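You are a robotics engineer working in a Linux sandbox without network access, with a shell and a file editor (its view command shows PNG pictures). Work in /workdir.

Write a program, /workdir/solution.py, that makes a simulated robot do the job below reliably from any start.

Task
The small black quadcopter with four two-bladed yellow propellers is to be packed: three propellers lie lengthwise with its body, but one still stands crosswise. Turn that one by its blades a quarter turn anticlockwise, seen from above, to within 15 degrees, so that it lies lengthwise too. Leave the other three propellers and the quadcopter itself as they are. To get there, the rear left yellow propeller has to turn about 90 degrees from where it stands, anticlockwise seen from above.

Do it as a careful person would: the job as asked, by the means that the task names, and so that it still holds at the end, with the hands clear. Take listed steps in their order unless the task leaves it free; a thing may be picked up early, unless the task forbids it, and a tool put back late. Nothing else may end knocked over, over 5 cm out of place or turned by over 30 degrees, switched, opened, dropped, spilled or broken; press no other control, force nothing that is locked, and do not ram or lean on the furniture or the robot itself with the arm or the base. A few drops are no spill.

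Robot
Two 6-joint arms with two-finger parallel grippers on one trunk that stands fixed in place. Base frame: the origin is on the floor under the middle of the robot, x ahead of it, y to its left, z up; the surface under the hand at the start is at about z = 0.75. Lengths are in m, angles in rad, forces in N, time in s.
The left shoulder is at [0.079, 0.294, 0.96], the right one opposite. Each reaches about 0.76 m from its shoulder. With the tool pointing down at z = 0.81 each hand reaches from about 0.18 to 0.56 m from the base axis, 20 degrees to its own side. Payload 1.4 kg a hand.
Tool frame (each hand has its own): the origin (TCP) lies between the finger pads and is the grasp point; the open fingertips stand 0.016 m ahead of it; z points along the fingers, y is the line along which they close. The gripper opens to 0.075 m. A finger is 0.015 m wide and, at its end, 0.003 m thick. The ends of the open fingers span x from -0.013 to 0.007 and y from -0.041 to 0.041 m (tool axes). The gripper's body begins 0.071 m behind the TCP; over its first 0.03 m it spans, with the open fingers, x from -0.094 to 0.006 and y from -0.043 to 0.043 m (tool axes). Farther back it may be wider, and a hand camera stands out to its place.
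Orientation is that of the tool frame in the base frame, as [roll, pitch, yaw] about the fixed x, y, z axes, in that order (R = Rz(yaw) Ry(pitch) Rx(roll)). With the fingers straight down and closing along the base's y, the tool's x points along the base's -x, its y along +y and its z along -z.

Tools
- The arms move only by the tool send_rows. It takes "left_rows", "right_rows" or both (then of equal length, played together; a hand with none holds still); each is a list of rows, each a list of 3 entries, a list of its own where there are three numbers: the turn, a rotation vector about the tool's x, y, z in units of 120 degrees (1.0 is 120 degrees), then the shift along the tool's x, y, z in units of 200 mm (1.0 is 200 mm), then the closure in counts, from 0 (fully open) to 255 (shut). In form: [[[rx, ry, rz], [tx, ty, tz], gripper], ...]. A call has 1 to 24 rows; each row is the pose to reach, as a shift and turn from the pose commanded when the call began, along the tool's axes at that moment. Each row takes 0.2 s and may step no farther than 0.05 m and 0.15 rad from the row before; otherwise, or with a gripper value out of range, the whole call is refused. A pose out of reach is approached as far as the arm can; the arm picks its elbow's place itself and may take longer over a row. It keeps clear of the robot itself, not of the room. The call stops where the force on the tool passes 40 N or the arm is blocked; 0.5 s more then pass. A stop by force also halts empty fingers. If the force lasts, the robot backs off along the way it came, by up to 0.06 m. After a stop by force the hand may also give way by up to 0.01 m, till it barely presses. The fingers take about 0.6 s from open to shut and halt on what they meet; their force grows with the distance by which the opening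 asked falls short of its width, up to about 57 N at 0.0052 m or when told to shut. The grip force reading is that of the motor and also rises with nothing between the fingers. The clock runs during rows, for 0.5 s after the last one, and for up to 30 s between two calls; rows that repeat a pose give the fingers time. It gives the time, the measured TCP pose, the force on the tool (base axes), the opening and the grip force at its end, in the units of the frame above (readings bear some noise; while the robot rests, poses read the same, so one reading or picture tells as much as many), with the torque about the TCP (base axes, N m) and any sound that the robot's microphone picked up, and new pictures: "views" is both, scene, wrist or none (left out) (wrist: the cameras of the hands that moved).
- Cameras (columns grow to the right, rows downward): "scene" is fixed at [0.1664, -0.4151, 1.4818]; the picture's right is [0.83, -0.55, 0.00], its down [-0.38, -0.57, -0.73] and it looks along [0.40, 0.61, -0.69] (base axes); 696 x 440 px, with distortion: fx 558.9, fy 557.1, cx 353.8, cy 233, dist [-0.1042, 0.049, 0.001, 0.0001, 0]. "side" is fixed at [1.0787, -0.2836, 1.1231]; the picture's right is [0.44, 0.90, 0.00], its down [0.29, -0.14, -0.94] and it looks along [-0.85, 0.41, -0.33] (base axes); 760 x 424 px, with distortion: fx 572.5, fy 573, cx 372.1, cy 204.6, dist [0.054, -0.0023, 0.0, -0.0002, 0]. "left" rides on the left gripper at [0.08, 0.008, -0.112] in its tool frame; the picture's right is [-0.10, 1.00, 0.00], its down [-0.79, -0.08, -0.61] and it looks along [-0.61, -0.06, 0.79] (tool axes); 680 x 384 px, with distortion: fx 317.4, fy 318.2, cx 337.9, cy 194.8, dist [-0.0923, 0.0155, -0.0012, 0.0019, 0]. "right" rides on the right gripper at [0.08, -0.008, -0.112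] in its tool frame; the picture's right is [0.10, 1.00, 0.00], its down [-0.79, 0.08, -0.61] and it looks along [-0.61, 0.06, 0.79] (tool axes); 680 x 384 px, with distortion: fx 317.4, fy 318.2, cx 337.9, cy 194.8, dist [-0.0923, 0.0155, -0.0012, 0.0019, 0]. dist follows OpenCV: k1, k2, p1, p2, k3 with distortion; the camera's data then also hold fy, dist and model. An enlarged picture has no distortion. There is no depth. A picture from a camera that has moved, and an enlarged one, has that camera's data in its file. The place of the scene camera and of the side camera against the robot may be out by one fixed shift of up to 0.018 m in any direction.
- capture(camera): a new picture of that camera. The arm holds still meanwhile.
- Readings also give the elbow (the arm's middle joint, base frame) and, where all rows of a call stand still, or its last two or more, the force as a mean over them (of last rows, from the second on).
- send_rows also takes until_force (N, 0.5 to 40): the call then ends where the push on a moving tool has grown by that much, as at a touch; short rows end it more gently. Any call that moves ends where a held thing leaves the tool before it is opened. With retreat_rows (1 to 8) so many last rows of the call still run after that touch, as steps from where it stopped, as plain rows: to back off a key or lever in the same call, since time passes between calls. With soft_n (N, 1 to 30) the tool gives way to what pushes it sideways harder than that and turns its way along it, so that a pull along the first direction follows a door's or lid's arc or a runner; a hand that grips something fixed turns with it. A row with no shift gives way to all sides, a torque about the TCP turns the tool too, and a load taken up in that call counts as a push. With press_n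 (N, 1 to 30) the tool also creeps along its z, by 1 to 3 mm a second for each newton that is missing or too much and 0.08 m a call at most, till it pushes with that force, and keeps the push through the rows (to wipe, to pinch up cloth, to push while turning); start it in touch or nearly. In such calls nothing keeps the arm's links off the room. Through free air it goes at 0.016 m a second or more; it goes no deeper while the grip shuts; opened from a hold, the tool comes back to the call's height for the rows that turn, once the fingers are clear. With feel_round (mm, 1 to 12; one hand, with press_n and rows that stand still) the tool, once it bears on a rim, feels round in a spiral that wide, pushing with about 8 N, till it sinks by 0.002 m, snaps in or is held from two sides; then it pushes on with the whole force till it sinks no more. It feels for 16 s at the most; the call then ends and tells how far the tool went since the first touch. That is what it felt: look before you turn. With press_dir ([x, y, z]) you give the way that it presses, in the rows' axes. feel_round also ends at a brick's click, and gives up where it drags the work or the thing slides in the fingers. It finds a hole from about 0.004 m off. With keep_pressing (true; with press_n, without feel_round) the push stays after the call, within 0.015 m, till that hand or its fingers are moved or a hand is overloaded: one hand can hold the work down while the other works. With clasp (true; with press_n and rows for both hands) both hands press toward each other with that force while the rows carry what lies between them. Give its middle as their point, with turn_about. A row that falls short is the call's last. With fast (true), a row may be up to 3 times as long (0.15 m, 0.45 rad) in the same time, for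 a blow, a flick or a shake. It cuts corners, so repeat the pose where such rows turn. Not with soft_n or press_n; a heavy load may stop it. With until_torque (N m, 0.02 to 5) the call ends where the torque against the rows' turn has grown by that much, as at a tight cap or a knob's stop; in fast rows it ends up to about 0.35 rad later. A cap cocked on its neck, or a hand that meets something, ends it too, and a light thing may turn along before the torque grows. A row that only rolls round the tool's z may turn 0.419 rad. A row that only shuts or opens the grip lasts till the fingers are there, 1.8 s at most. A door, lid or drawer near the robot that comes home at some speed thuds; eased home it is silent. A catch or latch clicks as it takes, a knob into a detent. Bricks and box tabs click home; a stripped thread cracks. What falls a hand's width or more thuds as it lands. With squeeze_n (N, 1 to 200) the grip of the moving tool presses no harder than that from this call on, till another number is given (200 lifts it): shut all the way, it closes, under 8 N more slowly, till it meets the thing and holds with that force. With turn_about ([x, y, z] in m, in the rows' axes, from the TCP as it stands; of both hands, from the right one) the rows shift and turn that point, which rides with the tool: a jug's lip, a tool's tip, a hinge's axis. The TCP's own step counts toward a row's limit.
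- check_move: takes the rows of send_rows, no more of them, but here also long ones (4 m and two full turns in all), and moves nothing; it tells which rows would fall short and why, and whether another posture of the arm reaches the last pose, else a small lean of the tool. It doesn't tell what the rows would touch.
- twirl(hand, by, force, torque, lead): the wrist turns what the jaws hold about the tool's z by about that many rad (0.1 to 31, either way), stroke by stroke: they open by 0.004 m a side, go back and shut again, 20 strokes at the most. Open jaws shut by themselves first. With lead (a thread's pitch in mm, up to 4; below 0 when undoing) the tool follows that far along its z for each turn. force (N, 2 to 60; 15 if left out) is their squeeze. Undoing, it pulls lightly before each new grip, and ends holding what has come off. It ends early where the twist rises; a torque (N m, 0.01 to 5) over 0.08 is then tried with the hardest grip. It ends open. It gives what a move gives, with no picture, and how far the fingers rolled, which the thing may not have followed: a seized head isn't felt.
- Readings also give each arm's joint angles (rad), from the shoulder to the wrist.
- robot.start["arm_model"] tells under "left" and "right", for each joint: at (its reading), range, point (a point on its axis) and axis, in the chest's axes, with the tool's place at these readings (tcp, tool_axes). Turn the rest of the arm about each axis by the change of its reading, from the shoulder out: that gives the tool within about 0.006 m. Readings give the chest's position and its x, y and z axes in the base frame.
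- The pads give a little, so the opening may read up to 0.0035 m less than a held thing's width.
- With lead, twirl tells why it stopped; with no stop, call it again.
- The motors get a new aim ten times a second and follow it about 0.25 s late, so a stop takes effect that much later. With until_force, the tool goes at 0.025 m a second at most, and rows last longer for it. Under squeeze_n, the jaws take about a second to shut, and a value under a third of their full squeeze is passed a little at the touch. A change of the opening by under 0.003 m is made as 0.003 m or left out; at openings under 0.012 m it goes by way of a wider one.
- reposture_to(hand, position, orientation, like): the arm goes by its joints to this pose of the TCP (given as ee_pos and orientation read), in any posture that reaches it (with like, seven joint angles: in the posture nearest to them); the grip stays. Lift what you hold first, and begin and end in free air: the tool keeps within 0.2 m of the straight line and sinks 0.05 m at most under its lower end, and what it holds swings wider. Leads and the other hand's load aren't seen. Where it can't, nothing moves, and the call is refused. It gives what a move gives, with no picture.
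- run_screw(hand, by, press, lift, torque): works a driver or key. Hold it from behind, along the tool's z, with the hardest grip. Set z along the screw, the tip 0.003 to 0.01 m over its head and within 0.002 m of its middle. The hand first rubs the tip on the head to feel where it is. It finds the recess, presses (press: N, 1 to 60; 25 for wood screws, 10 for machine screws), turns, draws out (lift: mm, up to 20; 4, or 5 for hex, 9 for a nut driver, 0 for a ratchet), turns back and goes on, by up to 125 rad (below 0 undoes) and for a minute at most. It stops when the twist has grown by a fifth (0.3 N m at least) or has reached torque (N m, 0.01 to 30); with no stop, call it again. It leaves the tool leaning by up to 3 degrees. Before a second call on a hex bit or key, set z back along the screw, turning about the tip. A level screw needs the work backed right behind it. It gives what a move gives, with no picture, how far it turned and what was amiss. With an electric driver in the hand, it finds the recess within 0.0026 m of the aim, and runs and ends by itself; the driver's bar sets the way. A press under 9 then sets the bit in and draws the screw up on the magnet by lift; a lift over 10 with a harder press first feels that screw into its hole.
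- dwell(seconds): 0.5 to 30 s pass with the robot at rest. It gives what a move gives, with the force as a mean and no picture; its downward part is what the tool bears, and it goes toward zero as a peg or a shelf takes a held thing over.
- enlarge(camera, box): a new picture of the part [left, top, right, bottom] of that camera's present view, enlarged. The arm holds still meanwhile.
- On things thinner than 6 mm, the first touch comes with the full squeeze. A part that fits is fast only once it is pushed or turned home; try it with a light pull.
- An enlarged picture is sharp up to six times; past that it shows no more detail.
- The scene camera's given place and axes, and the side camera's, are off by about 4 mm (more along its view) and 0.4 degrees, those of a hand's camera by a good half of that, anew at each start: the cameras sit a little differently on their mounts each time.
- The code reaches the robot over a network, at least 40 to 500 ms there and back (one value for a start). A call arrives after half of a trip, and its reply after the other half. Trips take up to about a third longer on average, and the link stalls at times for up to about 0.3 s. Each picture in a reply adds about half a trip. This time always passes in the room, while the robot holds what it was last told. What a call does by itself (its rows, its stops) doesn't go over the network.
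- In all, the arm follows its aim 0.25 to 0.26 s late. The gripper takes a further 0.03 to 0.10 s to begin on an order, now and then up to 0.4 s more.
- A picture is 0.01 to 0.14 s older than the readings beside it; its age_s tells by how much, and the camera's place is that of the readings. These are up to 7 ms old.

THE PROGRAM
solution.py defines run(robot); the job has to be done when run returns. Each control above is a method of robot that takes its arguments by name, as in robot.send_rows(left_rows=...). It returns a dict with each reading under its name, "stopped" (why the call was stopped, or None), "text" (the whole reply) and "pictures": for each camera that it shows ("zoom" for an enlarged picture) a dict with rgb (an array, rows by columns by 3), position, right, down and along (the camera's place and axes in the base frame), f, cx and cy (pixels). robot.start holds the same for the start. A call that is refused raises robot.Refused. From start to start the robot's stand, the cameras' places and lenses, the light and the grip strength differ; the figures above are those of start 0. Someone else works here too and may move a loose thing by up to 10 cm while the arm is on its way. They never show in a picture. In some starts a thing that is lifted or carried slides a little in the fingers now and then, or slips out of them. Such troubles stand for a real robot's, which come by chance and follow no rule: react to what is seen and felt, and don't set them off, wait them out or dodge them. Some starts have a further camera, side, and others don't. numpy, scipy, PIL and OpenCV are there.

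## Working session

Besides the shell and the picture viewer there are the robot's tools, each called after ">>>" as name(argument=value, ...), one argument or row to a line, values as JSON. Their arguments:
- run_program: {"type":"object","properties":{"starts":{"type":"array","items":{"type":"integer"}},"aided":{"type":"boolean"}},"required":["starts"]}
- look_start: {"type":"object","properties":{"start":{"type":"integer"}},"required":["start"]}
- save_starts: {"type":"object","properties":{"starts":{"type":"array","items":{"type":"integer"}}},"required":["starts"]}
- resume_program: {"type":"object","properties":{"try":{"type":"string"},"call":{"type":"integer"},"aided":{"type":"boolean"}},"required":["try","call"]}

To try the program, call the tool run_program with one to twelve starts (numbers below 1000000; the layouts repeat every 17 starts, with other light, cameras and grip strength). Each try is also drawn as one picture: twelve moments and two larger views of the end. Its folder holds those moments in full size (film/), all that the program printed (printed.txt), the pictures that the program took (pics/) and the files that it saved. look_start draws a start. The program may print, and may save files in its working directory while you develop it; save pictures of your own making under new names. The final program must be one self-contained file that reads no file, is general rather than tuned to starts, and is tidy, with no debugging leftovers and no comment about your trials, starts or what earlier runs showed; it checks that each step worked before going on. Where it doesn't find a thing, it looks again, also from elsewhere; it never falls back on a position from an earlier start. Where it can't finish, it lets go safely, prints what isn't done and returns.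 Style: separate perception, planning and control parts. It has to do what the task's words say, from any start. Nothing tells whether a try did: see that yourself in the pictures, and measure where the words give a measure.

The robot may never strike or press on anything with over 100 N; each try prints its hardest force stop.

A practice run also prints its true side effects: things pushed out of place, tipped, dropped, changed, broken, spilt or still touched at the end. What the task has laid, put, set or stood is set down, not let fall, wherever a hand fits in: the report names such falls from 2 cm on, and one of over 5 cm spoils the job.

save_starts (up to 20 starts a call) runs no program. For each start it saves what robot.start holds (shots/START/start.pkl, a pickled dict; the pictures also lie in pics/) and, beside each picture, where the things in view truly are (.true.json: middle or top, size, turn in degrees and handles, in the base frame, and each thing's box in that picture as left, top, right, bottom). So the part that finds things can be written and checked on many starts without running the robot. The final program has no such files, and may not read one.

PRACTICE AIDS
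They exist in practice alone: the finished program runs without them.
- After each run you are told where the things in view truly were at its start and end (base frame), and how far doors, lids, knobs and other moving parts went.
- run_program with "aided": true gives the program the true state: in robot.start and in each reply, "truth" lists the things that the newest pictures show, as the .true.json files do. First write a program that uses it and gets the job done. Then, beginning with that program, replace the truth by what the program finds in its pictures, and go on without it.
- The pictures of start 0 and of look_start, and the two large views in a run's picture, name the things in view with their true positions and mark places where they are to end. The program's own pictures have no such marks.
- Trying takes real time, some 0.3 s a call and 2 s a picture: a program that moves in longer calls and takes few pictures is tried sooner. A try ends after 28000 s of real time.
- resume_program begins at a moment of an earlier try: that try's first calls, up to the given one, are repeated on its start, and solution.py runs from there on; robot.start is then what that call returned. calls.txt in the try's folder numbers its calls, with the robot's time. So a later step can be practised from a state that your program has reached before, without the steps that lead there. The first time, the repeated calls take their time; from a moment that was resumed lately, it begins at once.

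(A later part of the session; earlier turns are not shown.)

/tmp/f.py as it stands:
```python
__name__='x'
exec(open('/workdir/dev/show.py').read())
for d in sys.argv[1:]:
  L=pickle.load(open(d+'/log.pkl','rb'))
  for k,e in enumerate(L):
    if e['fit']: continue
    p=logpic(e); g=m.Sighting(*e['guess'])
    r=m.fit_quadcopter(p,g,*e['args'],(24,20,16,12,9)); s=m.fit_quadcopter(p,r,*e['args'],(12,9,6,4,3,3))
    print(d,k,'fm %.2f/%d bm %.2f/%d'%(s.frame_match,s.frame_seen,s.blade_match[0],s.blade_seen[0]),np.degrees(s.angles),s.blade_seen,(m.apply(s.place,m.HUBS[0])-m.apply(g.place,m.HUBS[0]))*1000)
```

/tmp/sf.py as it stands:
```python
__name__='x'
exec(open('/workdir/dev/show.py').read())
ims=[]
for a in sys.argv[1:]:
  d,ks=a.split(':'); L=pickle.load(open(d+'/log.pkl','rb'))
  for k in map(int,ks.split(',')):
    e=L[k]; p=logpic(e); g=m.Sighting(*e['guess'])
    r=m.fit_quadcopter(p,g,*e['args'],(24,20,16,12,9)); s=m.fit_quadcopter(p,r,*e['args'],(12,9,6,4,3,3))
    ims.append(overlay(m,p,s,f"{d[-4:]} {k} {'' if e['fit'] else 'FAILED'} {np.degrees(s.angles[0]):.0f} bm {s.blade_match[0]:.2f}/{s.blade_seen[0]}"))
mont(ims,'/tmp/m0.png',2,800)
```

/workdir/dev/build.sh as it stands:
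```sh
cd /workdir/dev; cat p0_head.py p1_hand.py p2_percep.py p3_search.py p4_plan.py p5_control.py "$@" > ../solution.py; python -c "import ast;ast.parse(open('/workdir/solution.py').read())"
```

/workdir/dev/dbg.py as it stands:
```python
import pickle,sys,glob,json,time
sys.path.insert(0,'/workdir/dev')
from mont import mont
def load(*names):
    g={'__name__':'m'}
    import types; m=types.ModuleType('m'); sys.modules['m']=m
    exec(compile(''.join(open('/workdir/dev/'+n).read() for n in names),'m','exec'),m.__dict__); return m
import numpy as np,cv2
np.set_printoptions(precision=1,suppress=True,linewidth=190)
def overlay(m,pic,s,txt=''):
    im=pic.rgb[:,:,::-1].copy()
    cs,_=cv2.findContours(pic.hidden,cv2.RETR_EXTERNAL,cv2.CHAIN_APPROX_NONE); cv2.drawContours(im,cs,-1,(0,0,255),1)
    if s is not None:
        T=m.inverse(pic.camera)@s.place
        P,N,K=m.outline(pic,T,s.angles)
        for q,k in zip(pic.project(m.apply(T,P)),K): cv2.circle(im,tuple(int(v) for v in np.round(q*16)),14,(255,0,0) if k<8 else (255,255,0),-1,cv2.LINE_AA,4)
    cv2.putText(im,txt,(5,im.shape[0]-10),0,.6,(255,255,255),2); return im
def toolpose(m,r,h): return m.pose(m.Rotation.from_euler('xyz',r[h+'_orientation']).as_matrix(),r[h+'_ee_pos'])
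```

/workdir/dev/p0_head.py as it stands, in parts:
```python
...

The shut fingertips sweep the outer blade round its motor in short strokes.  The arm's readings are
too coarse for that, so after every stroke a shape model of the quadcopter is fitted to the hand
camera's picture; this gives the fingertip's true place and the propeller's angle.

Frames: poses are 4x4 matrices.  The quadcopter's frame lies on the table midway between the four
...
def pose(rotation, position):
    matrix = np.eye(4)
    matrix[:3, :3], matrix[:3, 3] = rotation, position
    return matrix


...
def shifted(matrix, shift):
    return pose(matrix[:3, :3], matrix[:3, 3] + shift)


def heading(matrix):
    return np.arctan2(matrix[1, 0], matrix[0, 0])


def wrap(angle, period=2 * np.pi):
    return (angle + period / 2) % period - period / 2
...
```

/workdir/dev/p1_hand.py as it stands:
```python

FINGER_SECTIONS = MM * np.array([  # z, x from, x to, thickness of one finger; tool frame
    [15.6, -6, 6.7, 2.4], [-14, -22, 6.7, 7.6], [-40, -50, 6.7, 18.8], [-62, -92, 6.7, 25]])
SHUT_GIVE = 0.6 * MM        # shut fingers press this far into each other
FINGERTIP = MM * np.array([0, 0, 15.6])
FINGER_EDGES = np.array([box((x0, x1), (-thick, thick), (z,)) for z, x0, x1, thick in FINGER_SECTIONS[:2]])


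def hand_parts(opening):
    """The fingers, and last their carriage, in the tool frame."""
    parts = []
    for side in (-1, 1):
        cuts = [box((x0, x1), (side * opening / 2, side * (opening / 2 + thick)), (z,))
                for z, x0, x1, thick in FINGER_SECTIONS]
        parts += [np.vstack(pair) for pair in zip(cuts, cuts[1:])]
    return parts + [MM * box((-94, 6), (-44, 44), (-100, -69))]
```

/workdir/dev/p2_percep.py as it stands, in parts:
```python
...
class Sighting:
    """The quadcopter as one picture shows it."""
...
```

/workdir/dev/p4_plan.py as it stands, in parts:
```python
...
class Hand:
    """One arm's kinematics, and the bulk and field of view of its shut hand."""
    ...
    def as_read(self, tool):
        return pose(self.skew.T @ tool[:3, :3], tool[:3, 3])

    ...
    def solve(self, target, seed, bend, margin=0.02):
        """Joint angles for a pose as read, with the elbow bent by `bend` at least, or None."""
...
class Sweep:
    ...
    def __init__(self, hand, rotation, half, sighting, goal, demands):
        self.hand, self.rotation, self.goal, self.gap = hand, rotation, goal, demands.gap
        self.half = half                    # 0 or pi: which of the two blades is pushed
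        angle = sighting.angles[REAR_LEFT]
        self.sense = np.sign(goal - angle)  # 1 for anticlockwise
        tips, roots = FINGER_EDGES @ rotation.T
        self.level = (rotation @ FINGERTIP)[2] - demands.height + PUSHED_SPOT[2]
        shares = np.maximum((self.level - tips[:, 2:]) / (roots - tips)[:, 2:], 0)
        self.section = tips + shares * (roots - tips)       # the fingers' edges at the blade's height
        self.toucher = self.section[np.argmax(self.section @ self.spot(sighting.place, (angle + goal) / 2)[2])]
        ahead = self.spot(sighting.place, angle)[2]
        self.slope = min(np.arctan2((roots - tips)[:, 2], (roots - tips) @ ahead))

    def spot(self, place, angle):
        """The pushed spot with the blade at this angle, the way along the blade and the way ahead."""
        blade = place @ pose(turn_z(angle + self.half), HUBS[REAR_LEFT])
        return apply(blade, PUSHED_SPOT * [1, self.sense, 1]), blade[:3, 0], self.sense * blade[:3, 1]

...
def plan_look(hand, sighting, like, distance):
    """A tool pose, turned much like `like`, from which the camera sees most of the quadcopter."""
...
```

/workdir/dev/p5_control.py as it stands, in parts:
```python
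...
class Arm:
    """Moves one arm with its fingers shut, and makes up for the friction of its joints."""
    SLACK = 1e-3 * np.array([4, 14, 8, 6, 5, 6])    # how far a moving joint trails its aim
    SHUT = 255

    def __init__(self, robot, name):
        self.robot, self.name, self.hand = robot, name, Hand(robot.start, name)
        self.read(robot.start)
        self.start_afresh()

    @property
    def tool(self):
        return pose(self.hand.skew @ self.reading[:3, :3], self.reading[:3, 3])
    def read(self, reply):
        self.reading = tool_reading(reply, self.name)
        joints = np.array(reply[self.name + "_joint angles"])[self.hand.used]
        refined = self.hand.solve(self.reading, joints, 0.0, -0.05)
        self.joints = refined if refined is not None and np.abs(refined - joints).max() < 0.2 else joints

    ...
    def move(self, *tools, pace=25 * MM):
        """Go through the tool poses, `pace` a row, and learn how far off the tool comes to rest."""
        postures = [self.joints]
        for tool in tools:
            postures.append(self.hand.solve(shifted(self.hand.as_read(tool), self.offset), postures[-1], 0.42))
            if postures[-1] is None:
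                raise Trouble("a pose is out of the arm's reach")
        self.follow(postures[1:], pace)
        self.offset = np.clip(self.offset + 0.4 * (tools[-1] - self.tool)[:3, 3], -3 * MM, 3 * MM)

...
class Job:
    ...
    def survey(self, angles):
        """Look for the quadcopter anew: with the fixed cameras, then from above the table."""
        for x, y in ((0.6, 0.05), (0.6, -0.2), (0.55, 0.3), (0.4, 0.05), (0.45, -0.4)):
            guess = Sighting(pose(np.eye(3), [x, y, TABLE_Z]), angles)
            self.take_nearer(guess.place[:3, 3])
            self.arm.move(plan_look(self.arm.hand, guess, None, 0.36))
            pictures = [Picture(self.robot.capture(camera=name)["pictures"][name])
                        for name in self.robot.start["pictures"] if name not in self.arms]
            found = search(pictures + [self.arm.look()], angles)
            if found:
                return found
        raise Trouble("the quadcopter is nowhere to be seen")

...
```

```bash
cd /workdir; cat dev/p9_fault2.py; cat runs/016_start4/printed.txt; ls runs/016_start4; cat runs/016_start4/debug.txt 2>/dev/null | cut -c1-200 | head -70
```

```text
# fault injection: work with the right hand where it can
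def find(self):
    _find(self); self.take('right')
_find=Job.find; Job.find=find
The rear left propeller lies lengthwise; it has turned by 88 degrees.
calls.pkl
calls.txt
debug.txt
film
film.png
log.pkl
pics
printed.txt
solution.py
PLAN left [-24.8  32.  -70.    0. ] to 135 0.2 [19.5  0. ] slope 50
    A err [ 1.5 -0.5  1.9] off [-0.6  0.2 -0.7] dq [  711.   528.  -293.  -918.   129. -2352.] lag [  7.  17. -11.   2.   7.  -4.] q4 1.18 F [-3. -2.  1.]
M hub [627.  60. 768.] d [ 3.7 -2.3 17.9] rot [ 3.3 -3.9 -0.1] ang [93. -2. -1.  2.] fm 0.58/207 bm 0.91/41
  skew [-3.3  3.9  0. ] hub [618.  53. 764.]
PLAN none 0.7
PLAN none 0.7
PLAN none 0.65
PLAN none 0.6
PLAN none 0.52
PLAN none 0.7
PLAN none 0.7
PLAN none 0.65
PLAN none 0.6
PLAN none 0.52
    A err [ 1.1 -2.7  1.5] off [-0.4  1.1 -0.6] dq [  504.   371.   -47. -1198.   -62.  1527.] lag [-0.  9.  3. -8. -8.  4.] q4 1.48 F [-2.  2.  1.]
M hub [626.  36. 756.] d [-0.  -0.5  5.7] rot [ 0.4 -1.5 -2.3] ang [92. -1. -1.  2.] fm 0.57/169 bm 0.91/31
  skew [-0.4  1.5  0. ] hub [621.  35. 754.]
PLAN left [-25.3  38.  -80.    0. ] to 137 0.7 [13.5  9. ] slope 42
    A err [-0.3  0.1 -1.1] off [-0.3  1.  -0.2] dq [-145.  458. -642.  378.   -7. -577.] lag [-4. 10. -3.  6. -1. -6.] q4 0.84 F [-7.  1.  1.]
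M hub [619.  42. 753.] d [-7.   3.4 -1.8] rot [ 0.3  0.1 -2.7] ang [92. -1. -1.  1.] fm 0.52/22 bm 0.92/48
  S ang 92.4 miss(out,ahead,up) [  3.3  14.7 -60.6]
    A err [-0.2  2.5 -2.5] off [-0.2  0.1  0.8] dq [ -13.   26.  102. -125.   -1.   -9.] lag [-2. 11.  5. -1. -0. -5.] q4 0.94 F [ 1. -2.  2.]
M hub [619.  42. 752.] d [ 0.5 -0.1 -0.4] rot [ 0.4  0.  -2.7] ang [93. -1. -1.  1.] fm 0.55/24 bm 0.91/58
  S ang 92.6 miss(out,ahead,up) [ -1.8   6.7 -22.9]
    A err [-2.1  0.4 -1.7] off [ 0.6 -0.1  1.5] dq [  4.  29.  -2. -17.   1.   0.] lag [  4.  11.   8. -16.   7.   8.] q4 0.94 F [-4.  1.  2.]
M hub [619.  39. 752.] d [ 1.5 -2.3 -0.1] rot [ 0.5 -0.  -2.8] ang [93. -1. -1.  2.] fm 0.50/24 bm 0.94/61
  S ang 92.8 miss(out,ahead,up) [-1.2  5.9 -8.3]
    A err [ 3.5 -1.6  5.4] off [-0.8  0.5 -0.7] dq [  6.  24. -26. -16.   4.  10.] lag [  3.   9.  14. -16.   5.   2.] q4 0.91 F [-3.  2.  2.]
M hub [619.  39. 752.] d [ 0.5 -0.2 -0.2] rot [ 0.5 -0.1 -2.8] ang [93. -1. -1.  2.] fm 0.50/28 bm 0.90/64
  S ang 92.8 miss(out,ahead,up) [-1.6 12.1 -5.5]
    A err [-1.5  0.5 -3.6] off [-0.2  0.4  0.8] dq [ -6. -45. 105. -47.  -2. -10.] lag [ -5. -21.  14. -12.  -6.  -5.] q4 1.02 F [ 7. -4. -2.]
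M hub [620.  41. 753.] d [-0.9  2.9  0.9] rot [ 0.3 -0.2 -2.7] ang [93. -1. -1.  2.] fm 0.48/29 bm 0.91/41
  S ang 93.4 miss(out,ahead,up) [3.9 0.8 1. ]
    A err [-1.   0.6 -1.5] off [0.2 0.1 1.4] dq [-13. -49. 103. -55.  -8.  -7.] lag [ -4. -17.   8.  -7.  -7.  -7.] q4 1.12 F [ 6. -2. -2.]
M hub [621.  41. 752.] d [ 0.7 -0.2 -1.1] rot [ 0.3 -0.2 -2.8] ang [115.  -1.  -1.   2.] fm 0.27/17 bm 0.94/33
  S ang 115.3 miss(out,ahead,up) [2.1 0.8 0.4]
    A err [ 0.1 -0.3 -0.9] off [0.2 0.2 1.8] dq [ -6. -33.  71. -39.  -5.  -4.] lag [ -5. -20.  12.  -7.  -6.  -8.] q4 1.19 F [ 6. -3. -2.]
M hub [620.  41. 752.] d [-0.2 -0.2  0.4] rot [ 0.4 -0.1 -2.8] ang [132.  -1.  -1.   2.] fm 0.39/28 bm 0.92/45
  S ang 131.6 miss(out,ahead,up) [0.7 1.9 1.4]
    A err [-0.8  1.  -1.4] off [ 0.5 -0.2  2.3] dq [ -2. -16.  32. -14.   0.  -2.] lag [ -3. -18.   5.  -4.  -6.  -6.] q4 1.23 F [ 6. -2. -2.]
M hub [620.  41. 752.] d [ 0.1 -0.1 -0. ] rot [ 0.4 -0.1 -2.9] ang [138.  -1.  -1.   2.] fm 0.45/35 bm 0.95/63
  S ang 138.5 miss(out,ahead,up) [-0.8  2.   1.4]
    A err [0.2 0.2 0.3] off [ 0.4 -0.3  2.2] dq [  -5.  -80. -112.  190.   -6.   -6.] lag [ -3. -17. -10.   9.  -4.  -5.] q4 1.11 F [ 0.  0. -2.]
    A err [-3.6 -0.5 -2.6] off [ 1.8 -0.1  3. ] dq [ 316. -142.   83. -148.  126.  316.] lag [ -0.  -8. -16.   6.   3.   6.] q4 1.20 F [ 8. -5. -1.]
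M hub [622.  36. 756.] d [-2.2 -3.4  6.4] rot [ 0.8  0.  -2. ] ang [139.  -1.  -1.   2.] fm 0.59/196 bm 1.00/45
  skew [-1.2  1.5 -0. ] hub [622.  33. 755.]
PLAN left [ -25.4   26.  -104.     0. ] to 181 0.7 [13.5  9. ] slope 57
    A err [ 0.3 -0.4  2.2] off [1.7 0.1 2.1] dq [-296.  264. -411.  565.  -73.  100.] lag [ -6.  22. -25.  14.  -7.   3.] q4 0.78 F [-9.  2. -0.]
M hub [618.  39. 754.] d [-7.2  0.8 -0.2] rot [-0.   0.1 -2. ] ang [138.  -1.  -1.   2.] fm 0.52/26 bm 0.96/46
  S ang 138.4 miss(out,ahead,up) [  6.1  12.8 -62.5]
    A err [ 2.3 -0.2  1.8] off [0.8 0.1 1.4] dq [ -10.   18.  107. -121.   -6.  -12.] lag [ -4.   4.  28. -21.  -4.  -5.] q4 0.89 F [ 1. -1.  2.]
M hub [617.  40. 756.] d [-0.9 -0.2  2. ] rot [ 0.   0.2 -2. ] ang [138.  -1.  -1.   2.] fm 0.24/11 bm 0.95/53
  S ang 138.3 miss(out,ahead,up) [  0.7  11.8 -24.8]
    A err [0.3 0.1 0.5] off [0.7 0.1 1.2] dq [ -1.   4.  50. -55.  -2.  -4.] lag [ -3.  -0.  14. -12.  -2.  -0.] q4 0.94 F [ 3. -1.  0.]
M hub [617.  40. 757.] d [-0.2 -0.4  0.8] rot [ 0.1  0.4 -2. ] ang [138.  -1.  -1.   2.] fm 0.26/12 bm 0.98/60
  S ang 138.3 miss(out,ahead,up) [-0.2  9.6 -9.7]
    A err [0.4 1.2 0.9] off [ 0.5 -0.4  0.8] dq [  0.   8.  20. -29.   5.   4.] lag [-3. 14.  8. -9.  2.  8.] q4 0.96 F [-1.  0.  1.]
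M hub [617.  39. 757.] d [ 0.1 -0.2 -0. ] rot [ 0.1  0.5 -2. ] ang [138.  -1.  -1.   2.] fm 0.31/14 bm 0.97/62
  S ang 138.5 miss(out,ahead,up) [-1.4  9.5 -0.8]
    A err [ 0.2 -0.7 -2.9] off [ 0.4 -0.1  2. ] dq [  9. -39.  91. -47.  -1.   7.] lag [  4. -27.  23. -16.   3.   7.] q4 1.05 F [ 7. -2. -2.]
M hub [617.  37. 755.] d [ 2.5 -1.5 -2.3] rot [-0.   0.6 -2.2] ang [143.  -1.  -1.   2.] fm 0.48/31 bm 0.96/49
  S ang 143.2 miss(out,ahead,up) [-1.7  0.7  0.4]
    A err [-0.2 -1.  -0.7] off [0.5 0.3 2.3] dq [ 14. -47.  95. -51.   7.  17.] lag [  2. -22.  15. -11.   5.   2.] q4 1.15 F [ 7. -1. -1.]
M hub [618.  36. 754.] d [ 0.7 -0.3 -0.5] rot [-0.1  0.7 -2.2] ang [167.  -1.  -1.   3.] fm 0.60/60 bm 0.92/73
  S ang 166.7 miss(out,ahead,up) [0.7 2.1 0.3]
    A err [-0.2  1.  -0.6] off [ 0.6 -0.2  2.5] dq [  5. -24.  48. -24.   2.   3.] lag [  6. -20.  11.  -9.   8.   6.] q4 1.20 F [ 6. -2. -1.]
M hub [617.  35. 754.] d [ 0.3 -0.5 -0. ] rot [-0.2  0.8 -2.3] ang [178.  -1.  -1.   3.] fm 0.69/72 bm 0.91/82
  S ang 177.7 miss(out,ahead,up) [-0.8  2.8  0.5]
    A err [ 1.3  1.  -0.3] off [ 0.  -0.6  2.6] dq [ 1. -1.  2. -4. -0.  4.] lag [  7. -24.  16.  -9.   9.   5.] q4 1.20 F [ 6. -2. -3.]
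M hub [618.  35. 755.] d [0.2 0.2 0.3] rot [-0.3  0.8 -2.2] ang [179.  -1.  -1.   2.] fm 0.70/74 bm 0.90/81
```

```bash
cd /workdir; cp -r dev /tmp/dev_backup_ctx; python - <<'E'
import re
def sub(path, old, new):
    s=open(path).read(); assert s.count(old)==1,(path,old,s.count(old)); open(path,'w').write(s.replace(old,new))
sub('dev/p0_head.py','''The shut fingertips sweep the outer blade round its motor in short strokes.  The arm's readings are
too coarse for that, so after every stroke a shape model of the quadcopter is fitted to the hand
camera's picture; this gives the fingertip's true place and the propeller's angle.
''','''The shut fingertips come down behind a blade and push it round its motor in short strokes; halfway
they lift off and come down anew.  The arm's readings are too coarse for that, so after every move a
shape model of the quadcopter is fitted to the hand camera's picture, which gives the fingertips'
true place and the propeller's angle.  A look from above checks the outcome of each sweep.
''')
sub('dev/p5_control.py','''        for x, y in ((0.6, 0.05), (0.6, -0.2), (0.55, 0.3), (0.4, 0.05), (0.45, -0.4)):
''','''        for x, y in product((0.6, 0.4), (0.0, -0.3, 0.3)):
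''')
E
cat /tmp/t.py | head -30; python -m pyflakes --version; python -m pycodestyle --version; ls shots | head -30
```

```text
exec(open('/workdir/dev/dbg.py').read())
m=load('p0_head.py','p1_hand.py','p2_percep.py','p3_search.py','p4_plan.py')
st=pickle.load(open('shots/0/start.pkl','rb')); H=[m.Hand(st,h) for h in('left','right')]
def desc(h,R):
    z=R[:,2]; tilt=np.arccos(-z[2]); hd=np.arctan2(z[1],z[0]); R0=m.turn_z(hd)@m.turn([0,np.pi-tilt,0]); roll=m.turn_vector(R0.T@R)[2]; return h.name+' hd %.0f tilt %.0f roll %.0f'%tuple(np.degrees([hd,tilt,roll]))
cases=(('nom',[0,0,0],[0,0,0]),('6',[-4.4,0,0],[14,-5,-12]),('B+',[-2,-6,0],[18,-7,-10]),('8',[-.8,-2.3,0],[7,-1,-9]))
def stages(tag,D,hands):
    a=93
    while a<180:
      s=m.Sighting(D,np.radians([a,0,0,0]))
      t=time.time(); sw=m.plan_stage(hands[0],s,np.radians(181),[]); t1=time.time()
      if sw is None: print(tag,a,'NONE','%.0f s'%(t1-t)); return
      b=np.degrees(sw.goal)
      O=m.Obstacles(s); A=np.radians(np.linspace(a,b,5)); T=[sw.tool(D,b,g) for b,g in zip(A,[sw.gap,0,0,0,0])]
      spine=m.MM*np.array([[r,0,20] for r in range(-40,41,10)])
      print(tag,'%.0f-%.0f'%(a,b),'land %.1f %.0f'%(((sw.rotation@m.FINGERTIP)[2]-sw.level+m.PUSHED_SPOT[2])*1000,sw.gap*1000),desc(sw.hand,sw.rotation),'half %.0f slope %.0f'%(sw.half,np.degrees(sw.slope)),'room %.0f'%(1000*min(O.room(sw.hand,t) for t in T)),'sees',[int(9*O.view(sw.hand,t,spine@m.turn_z(x).T+m.HUBS[0])[0]+.5) for t,x in zip(T,A)],'%.0f s'%(t1-t),flush=True); a=b
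if __name__=='__main__':
 for lay,xy,cs in (('far',(.6788,-.0405),cases),('mid',(.6435,-.076),cases),('near',(.6078,-.0405),cases[:1])):
  for nm,rot,off in cs:
    H[0].skew=m.turn(np.radians(rot)); D=m.pose(m.turn_z(-np.pi/4),np.array([*xy,.75])+np.array(off)/1000); tag=lay+' '+nm
    stages(tag,D,H[:1])
0
1
10
11
12
13
14
15
16
2
3
4
5
6
7
8
9
python3.13: No module named pyflakes
python3.13: No module named pycodestyle
```

```bash
cd /workdir; cat > /tmp/sv.py <<'E'
exec(open('/workdir/dev/dbg.py').read())
from itertools import product
m=load('p0_head.py','p1_hand.py','p2_percep.py','p3_search.py','p4_plan.py')
for s in (0,4,8):
  st=pickle.load(open(f'shots/{s}/start.pkl','rb')); H=[m.Hand(st,h) for h in('left','right')]
  for x,y in product((0.6,0.4),(0.0,-0.3,0.3)):
    g=m.Sighting(m.pose(np.eye(3),[x,y,.75]),np.radians([90,0,0,0]))
    h=min(H,key=lambda h:np.linalg.norm(h.points[1]-g.place[:3,3]))
    try:
        T=m.plan_look(h,g,None,0.36); print(s,x,y,h.name,T[:3,3].round(2),T[:3,2].round(2))
    except m.Trouble as e: print(s,x,y,h.name,e)
E
python /tmp/sv.py
sh dev/build.sh; python - <<'E'
import ast,re
src=open('/workdir/solution.py').read()
t=ast.parse(src)
names=set()
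for n in ast.walk(t):
    if isinstance(n,(ast.FunctionDef,ast.ClassDef)): names.add(n.name)
    if isinstance(n,ast.Name) and isinstance(n.ctx,ast.Store): names.add(n.id)
    if isinstance(n,ast.Attribute) and isinstance(n.ctx,ast.Store): names.add(n.attr)
    if isinstance(n,ast.alias): names.add(n.asname or n.name)
    if isinstance(n,ast.arg): names.add(n.arg)
for nm in sorted(names):
    c=len(re.findall(r'\b'+re.escape(nm)+r'\b',src))
    if c<2: print('once',nm)
print(max(map(len,src.splitlines())), len(src.splitlines()))
print([ (i+1,len(l)) for i,l in enumerate(src.splitlines()) if len(l)>110])
E
```

```text
0 0.6 0.0 right [0.6 0.  1.1] [ 0.7  0.4 -0.6]
0 0.6 -0.3 right [ 0.6 -0.3  1. ] [ 0.6  0.  -0.8]
0 0.6 0.3 left [0.6 0.3 1.1] [ 0.6  0.  -0.8]
0 0.4 0.0 right [ 0.5 -0.   1.1] [ 0.5  0.4 -0.8]
0 0.4 -0.3 right [ 0.4 -0.3  1.1] [ 0.5  0.  -0.9]
0 0.4 0.3 left [0.4 0.3 1.1] [ 0.5  0.  -0.9]
4 0.6 0.0 right [0.6 0.  1.1] [ 0.7  0.4 -0.6]
4 0.6 -0.3 right [ 0.6 -0.3  1. ] [ 0.6  0.  -0.8]
4 0.6 0.3 left [0.6 0.3 1.1] [ 0.6  0.  -0.8]
4 0.4 0.0 right [ 0.5 -0.   1.1] [ 0.5  0.4 -0.8]
4 0.4 -0.3 right [ 0.4 -0.3  1.1] [ 0.5  0.  -0.9]
4 0.4 0.3 left [0.4 0.3 1.1] [ 0.5  0.  -0.9]
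8 0.6 0.0 right [0.6 0.  1.1] [ 0.7  0.4 -0.6]
8 0.6 -0.3 right [ 0.6 -0.3  1. ] [ 0.6  0.  -0.8]
8 0.6 0.3 left [0.6 0.3 1.1] [ 0.6  0.  -0.8]
8 0.4 0.0 right [ 0.5 -0.   1.1] [ 0.5  0.4 -0.8]
8 0.4 -0.3 right [ 0.4 -0.3  1.1] [ 0.5  0.  -0.9]
8 0.4 0.3 left [0.4 0.3 1.1] [ 0.5  0.  -0.9]
once heading
111 854
[(498, 111), (661, 111)]
```

```bash
cd /workdir; grep -n "heading" dev/*.py /tmp/sf.py /tmp/f.py | cut -c1-140; python - <<'E'
def sub(path, old, new):
    s=open(path).read(); assert s.count(old)==1,(path,old,s.count(old)); open(path,'w').write(s.replace(old,new))
sub('dev/p0_head.py','''def heading(matrix):
    return np.arctan2(matrix[1, 0], matrix[0, 0])


''','')
sub('dev/p4_plan.py','''        self.toucher = self.section[np.argmax(self.section @ self.spot(sighting.place, (angle + goal) / 2)[2])]
        ahead = self.spot(sighting.place, angle)[2]
        self.slope =''','''        ahead, ahead_halfway = (self.spot(sighting.place, at)[2] for at in (angle, (angle + goal) / 2))
        self.toucher = self.section[np.argmax(self.section @ ahead_halfway)]
        self.slope =''')
sub('dev/p5_control.py','''            postures.append(self.hand.solve(shifted(self.hand.as_read(tool), self.offset), postures[-1], 0.42))
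''','''            target = shifted(self.hand.as_read(tool), self.offset)
            postures.append(self.hand.solve(target, postures[-1], self.LEAST_BEND))
''')
sub('dev/p5_control.py','''    SHUT = 255
''','''    LEAST_BEND = 0.42                               # of the elbow
    SHUT = 255
''')
E
sh dev/build.sh; tail -c 400 solution.py | cat -A | tail -5; sed -n 120,160p solution.py
```

```text
dev/kin.py:10:def tool_R(heading,tilt,roll):
dev/kin.py:12:    return rv([0,0,heading])@rv([0,-tilt,0])@down@rv([0,0,roll])
dev/p0_head.py:68:def heading(matrix):
        print("Not done: the rear left propeller is not seen to lie lengthwise:", trouble)$
    try:$
        job.arm.park()$
    except (Trouble, robot.Refused) as trouble:$
        print("The hand could not be parked:", trouble)$
    body = box((-61.1, 56.8), (-12.6, 12.0), (1.3, 28.0))
    strap = np.array([[x - 5.5 * np.cos(a), 15.6 * np.cos(a) - 3.8, 26.2 + 26.7 * np.sin(a)]
                      for x in (-7.3, 11.1) for a in np.linspace(0, np.pi, 9)])
    plug = rod([-54.5, 2, 49.5], [-62, -0.3, 57.6], 3.8, 8)
    lead = rod([-46, 5, 28], [-54.5, 2, 49.5], 2.5, 8)
    mast = rod([-65.4, -2.5, 24.6], [-89.7, -0.1, 47.7], 1.8, 8)
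    antenna = rod([-89.7, -0.1, 47.7], [-97.4, 1.7, 55.9], 6.6)
    return [MM * part for part in parts + [body, strap, plug, lead, mast, antenna]]


def blade_parts(angles):
    """The eight blades, two for each propeller in the order of HUBS."""
    return [(BLADE * [1, sense, 1]) @ turn_z(angle + half).T + hub
            for hub, sense, angle in zip(HUBS, PITCH_SENSE, angles) for half in (0, np.pi)]


FRAME = frame_parts()
COARSENESS = MM * np.array([0.25] * 8 + [0.5] * 12 + [1.5] * 4 + [0.6] * 2)     # of blades and FRAME


FINGER_SECTIONS = MM * np.array([  # z, x from, x to, thickness of one finger; tool frame
    [15.6, -6, 6.7, 2.4], [-14, -22, 6.7, 7.6], [-40, -50, 6.7, 18.8], [-62, -92, 6.7, 25]])
SHUT_GIVE = 0.6 * MM        # shut fingers press this far into each other
FINGERTIP = MM * np.array([0, 0, 15.6])
FINGER_EDGES = np.array([box((x0, x1), (-thick, thick), (z,)) for z, x0, x1, thick in FINGER_SECTIONS[:2]])


def hand_parts(opening):
    """The fingers, and last their carriage, in the tool frame."""
    parts = []
    for side in (-1, 1):
        cuts = [box((x0, x1), (side * opening / 2, side * (opening / 2 + thick)), (z,))
                for z, x0, x1, thick in FINGER_SECTIONS]
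        parts += [np.vstack(pair) for pair in zip(cuts, cuts[1:])]
    return parts + [MM * box((-94, 6), (-44, 44), (-100, -69))]


# --------------------------------------------------------------------------------- perception

def tool_reading(reply, name):
    return pose(Rotation.from_euler("xyz", reply[name + "_orientation"]).as_matrix(), reply[name + "_ee_pos"])
```

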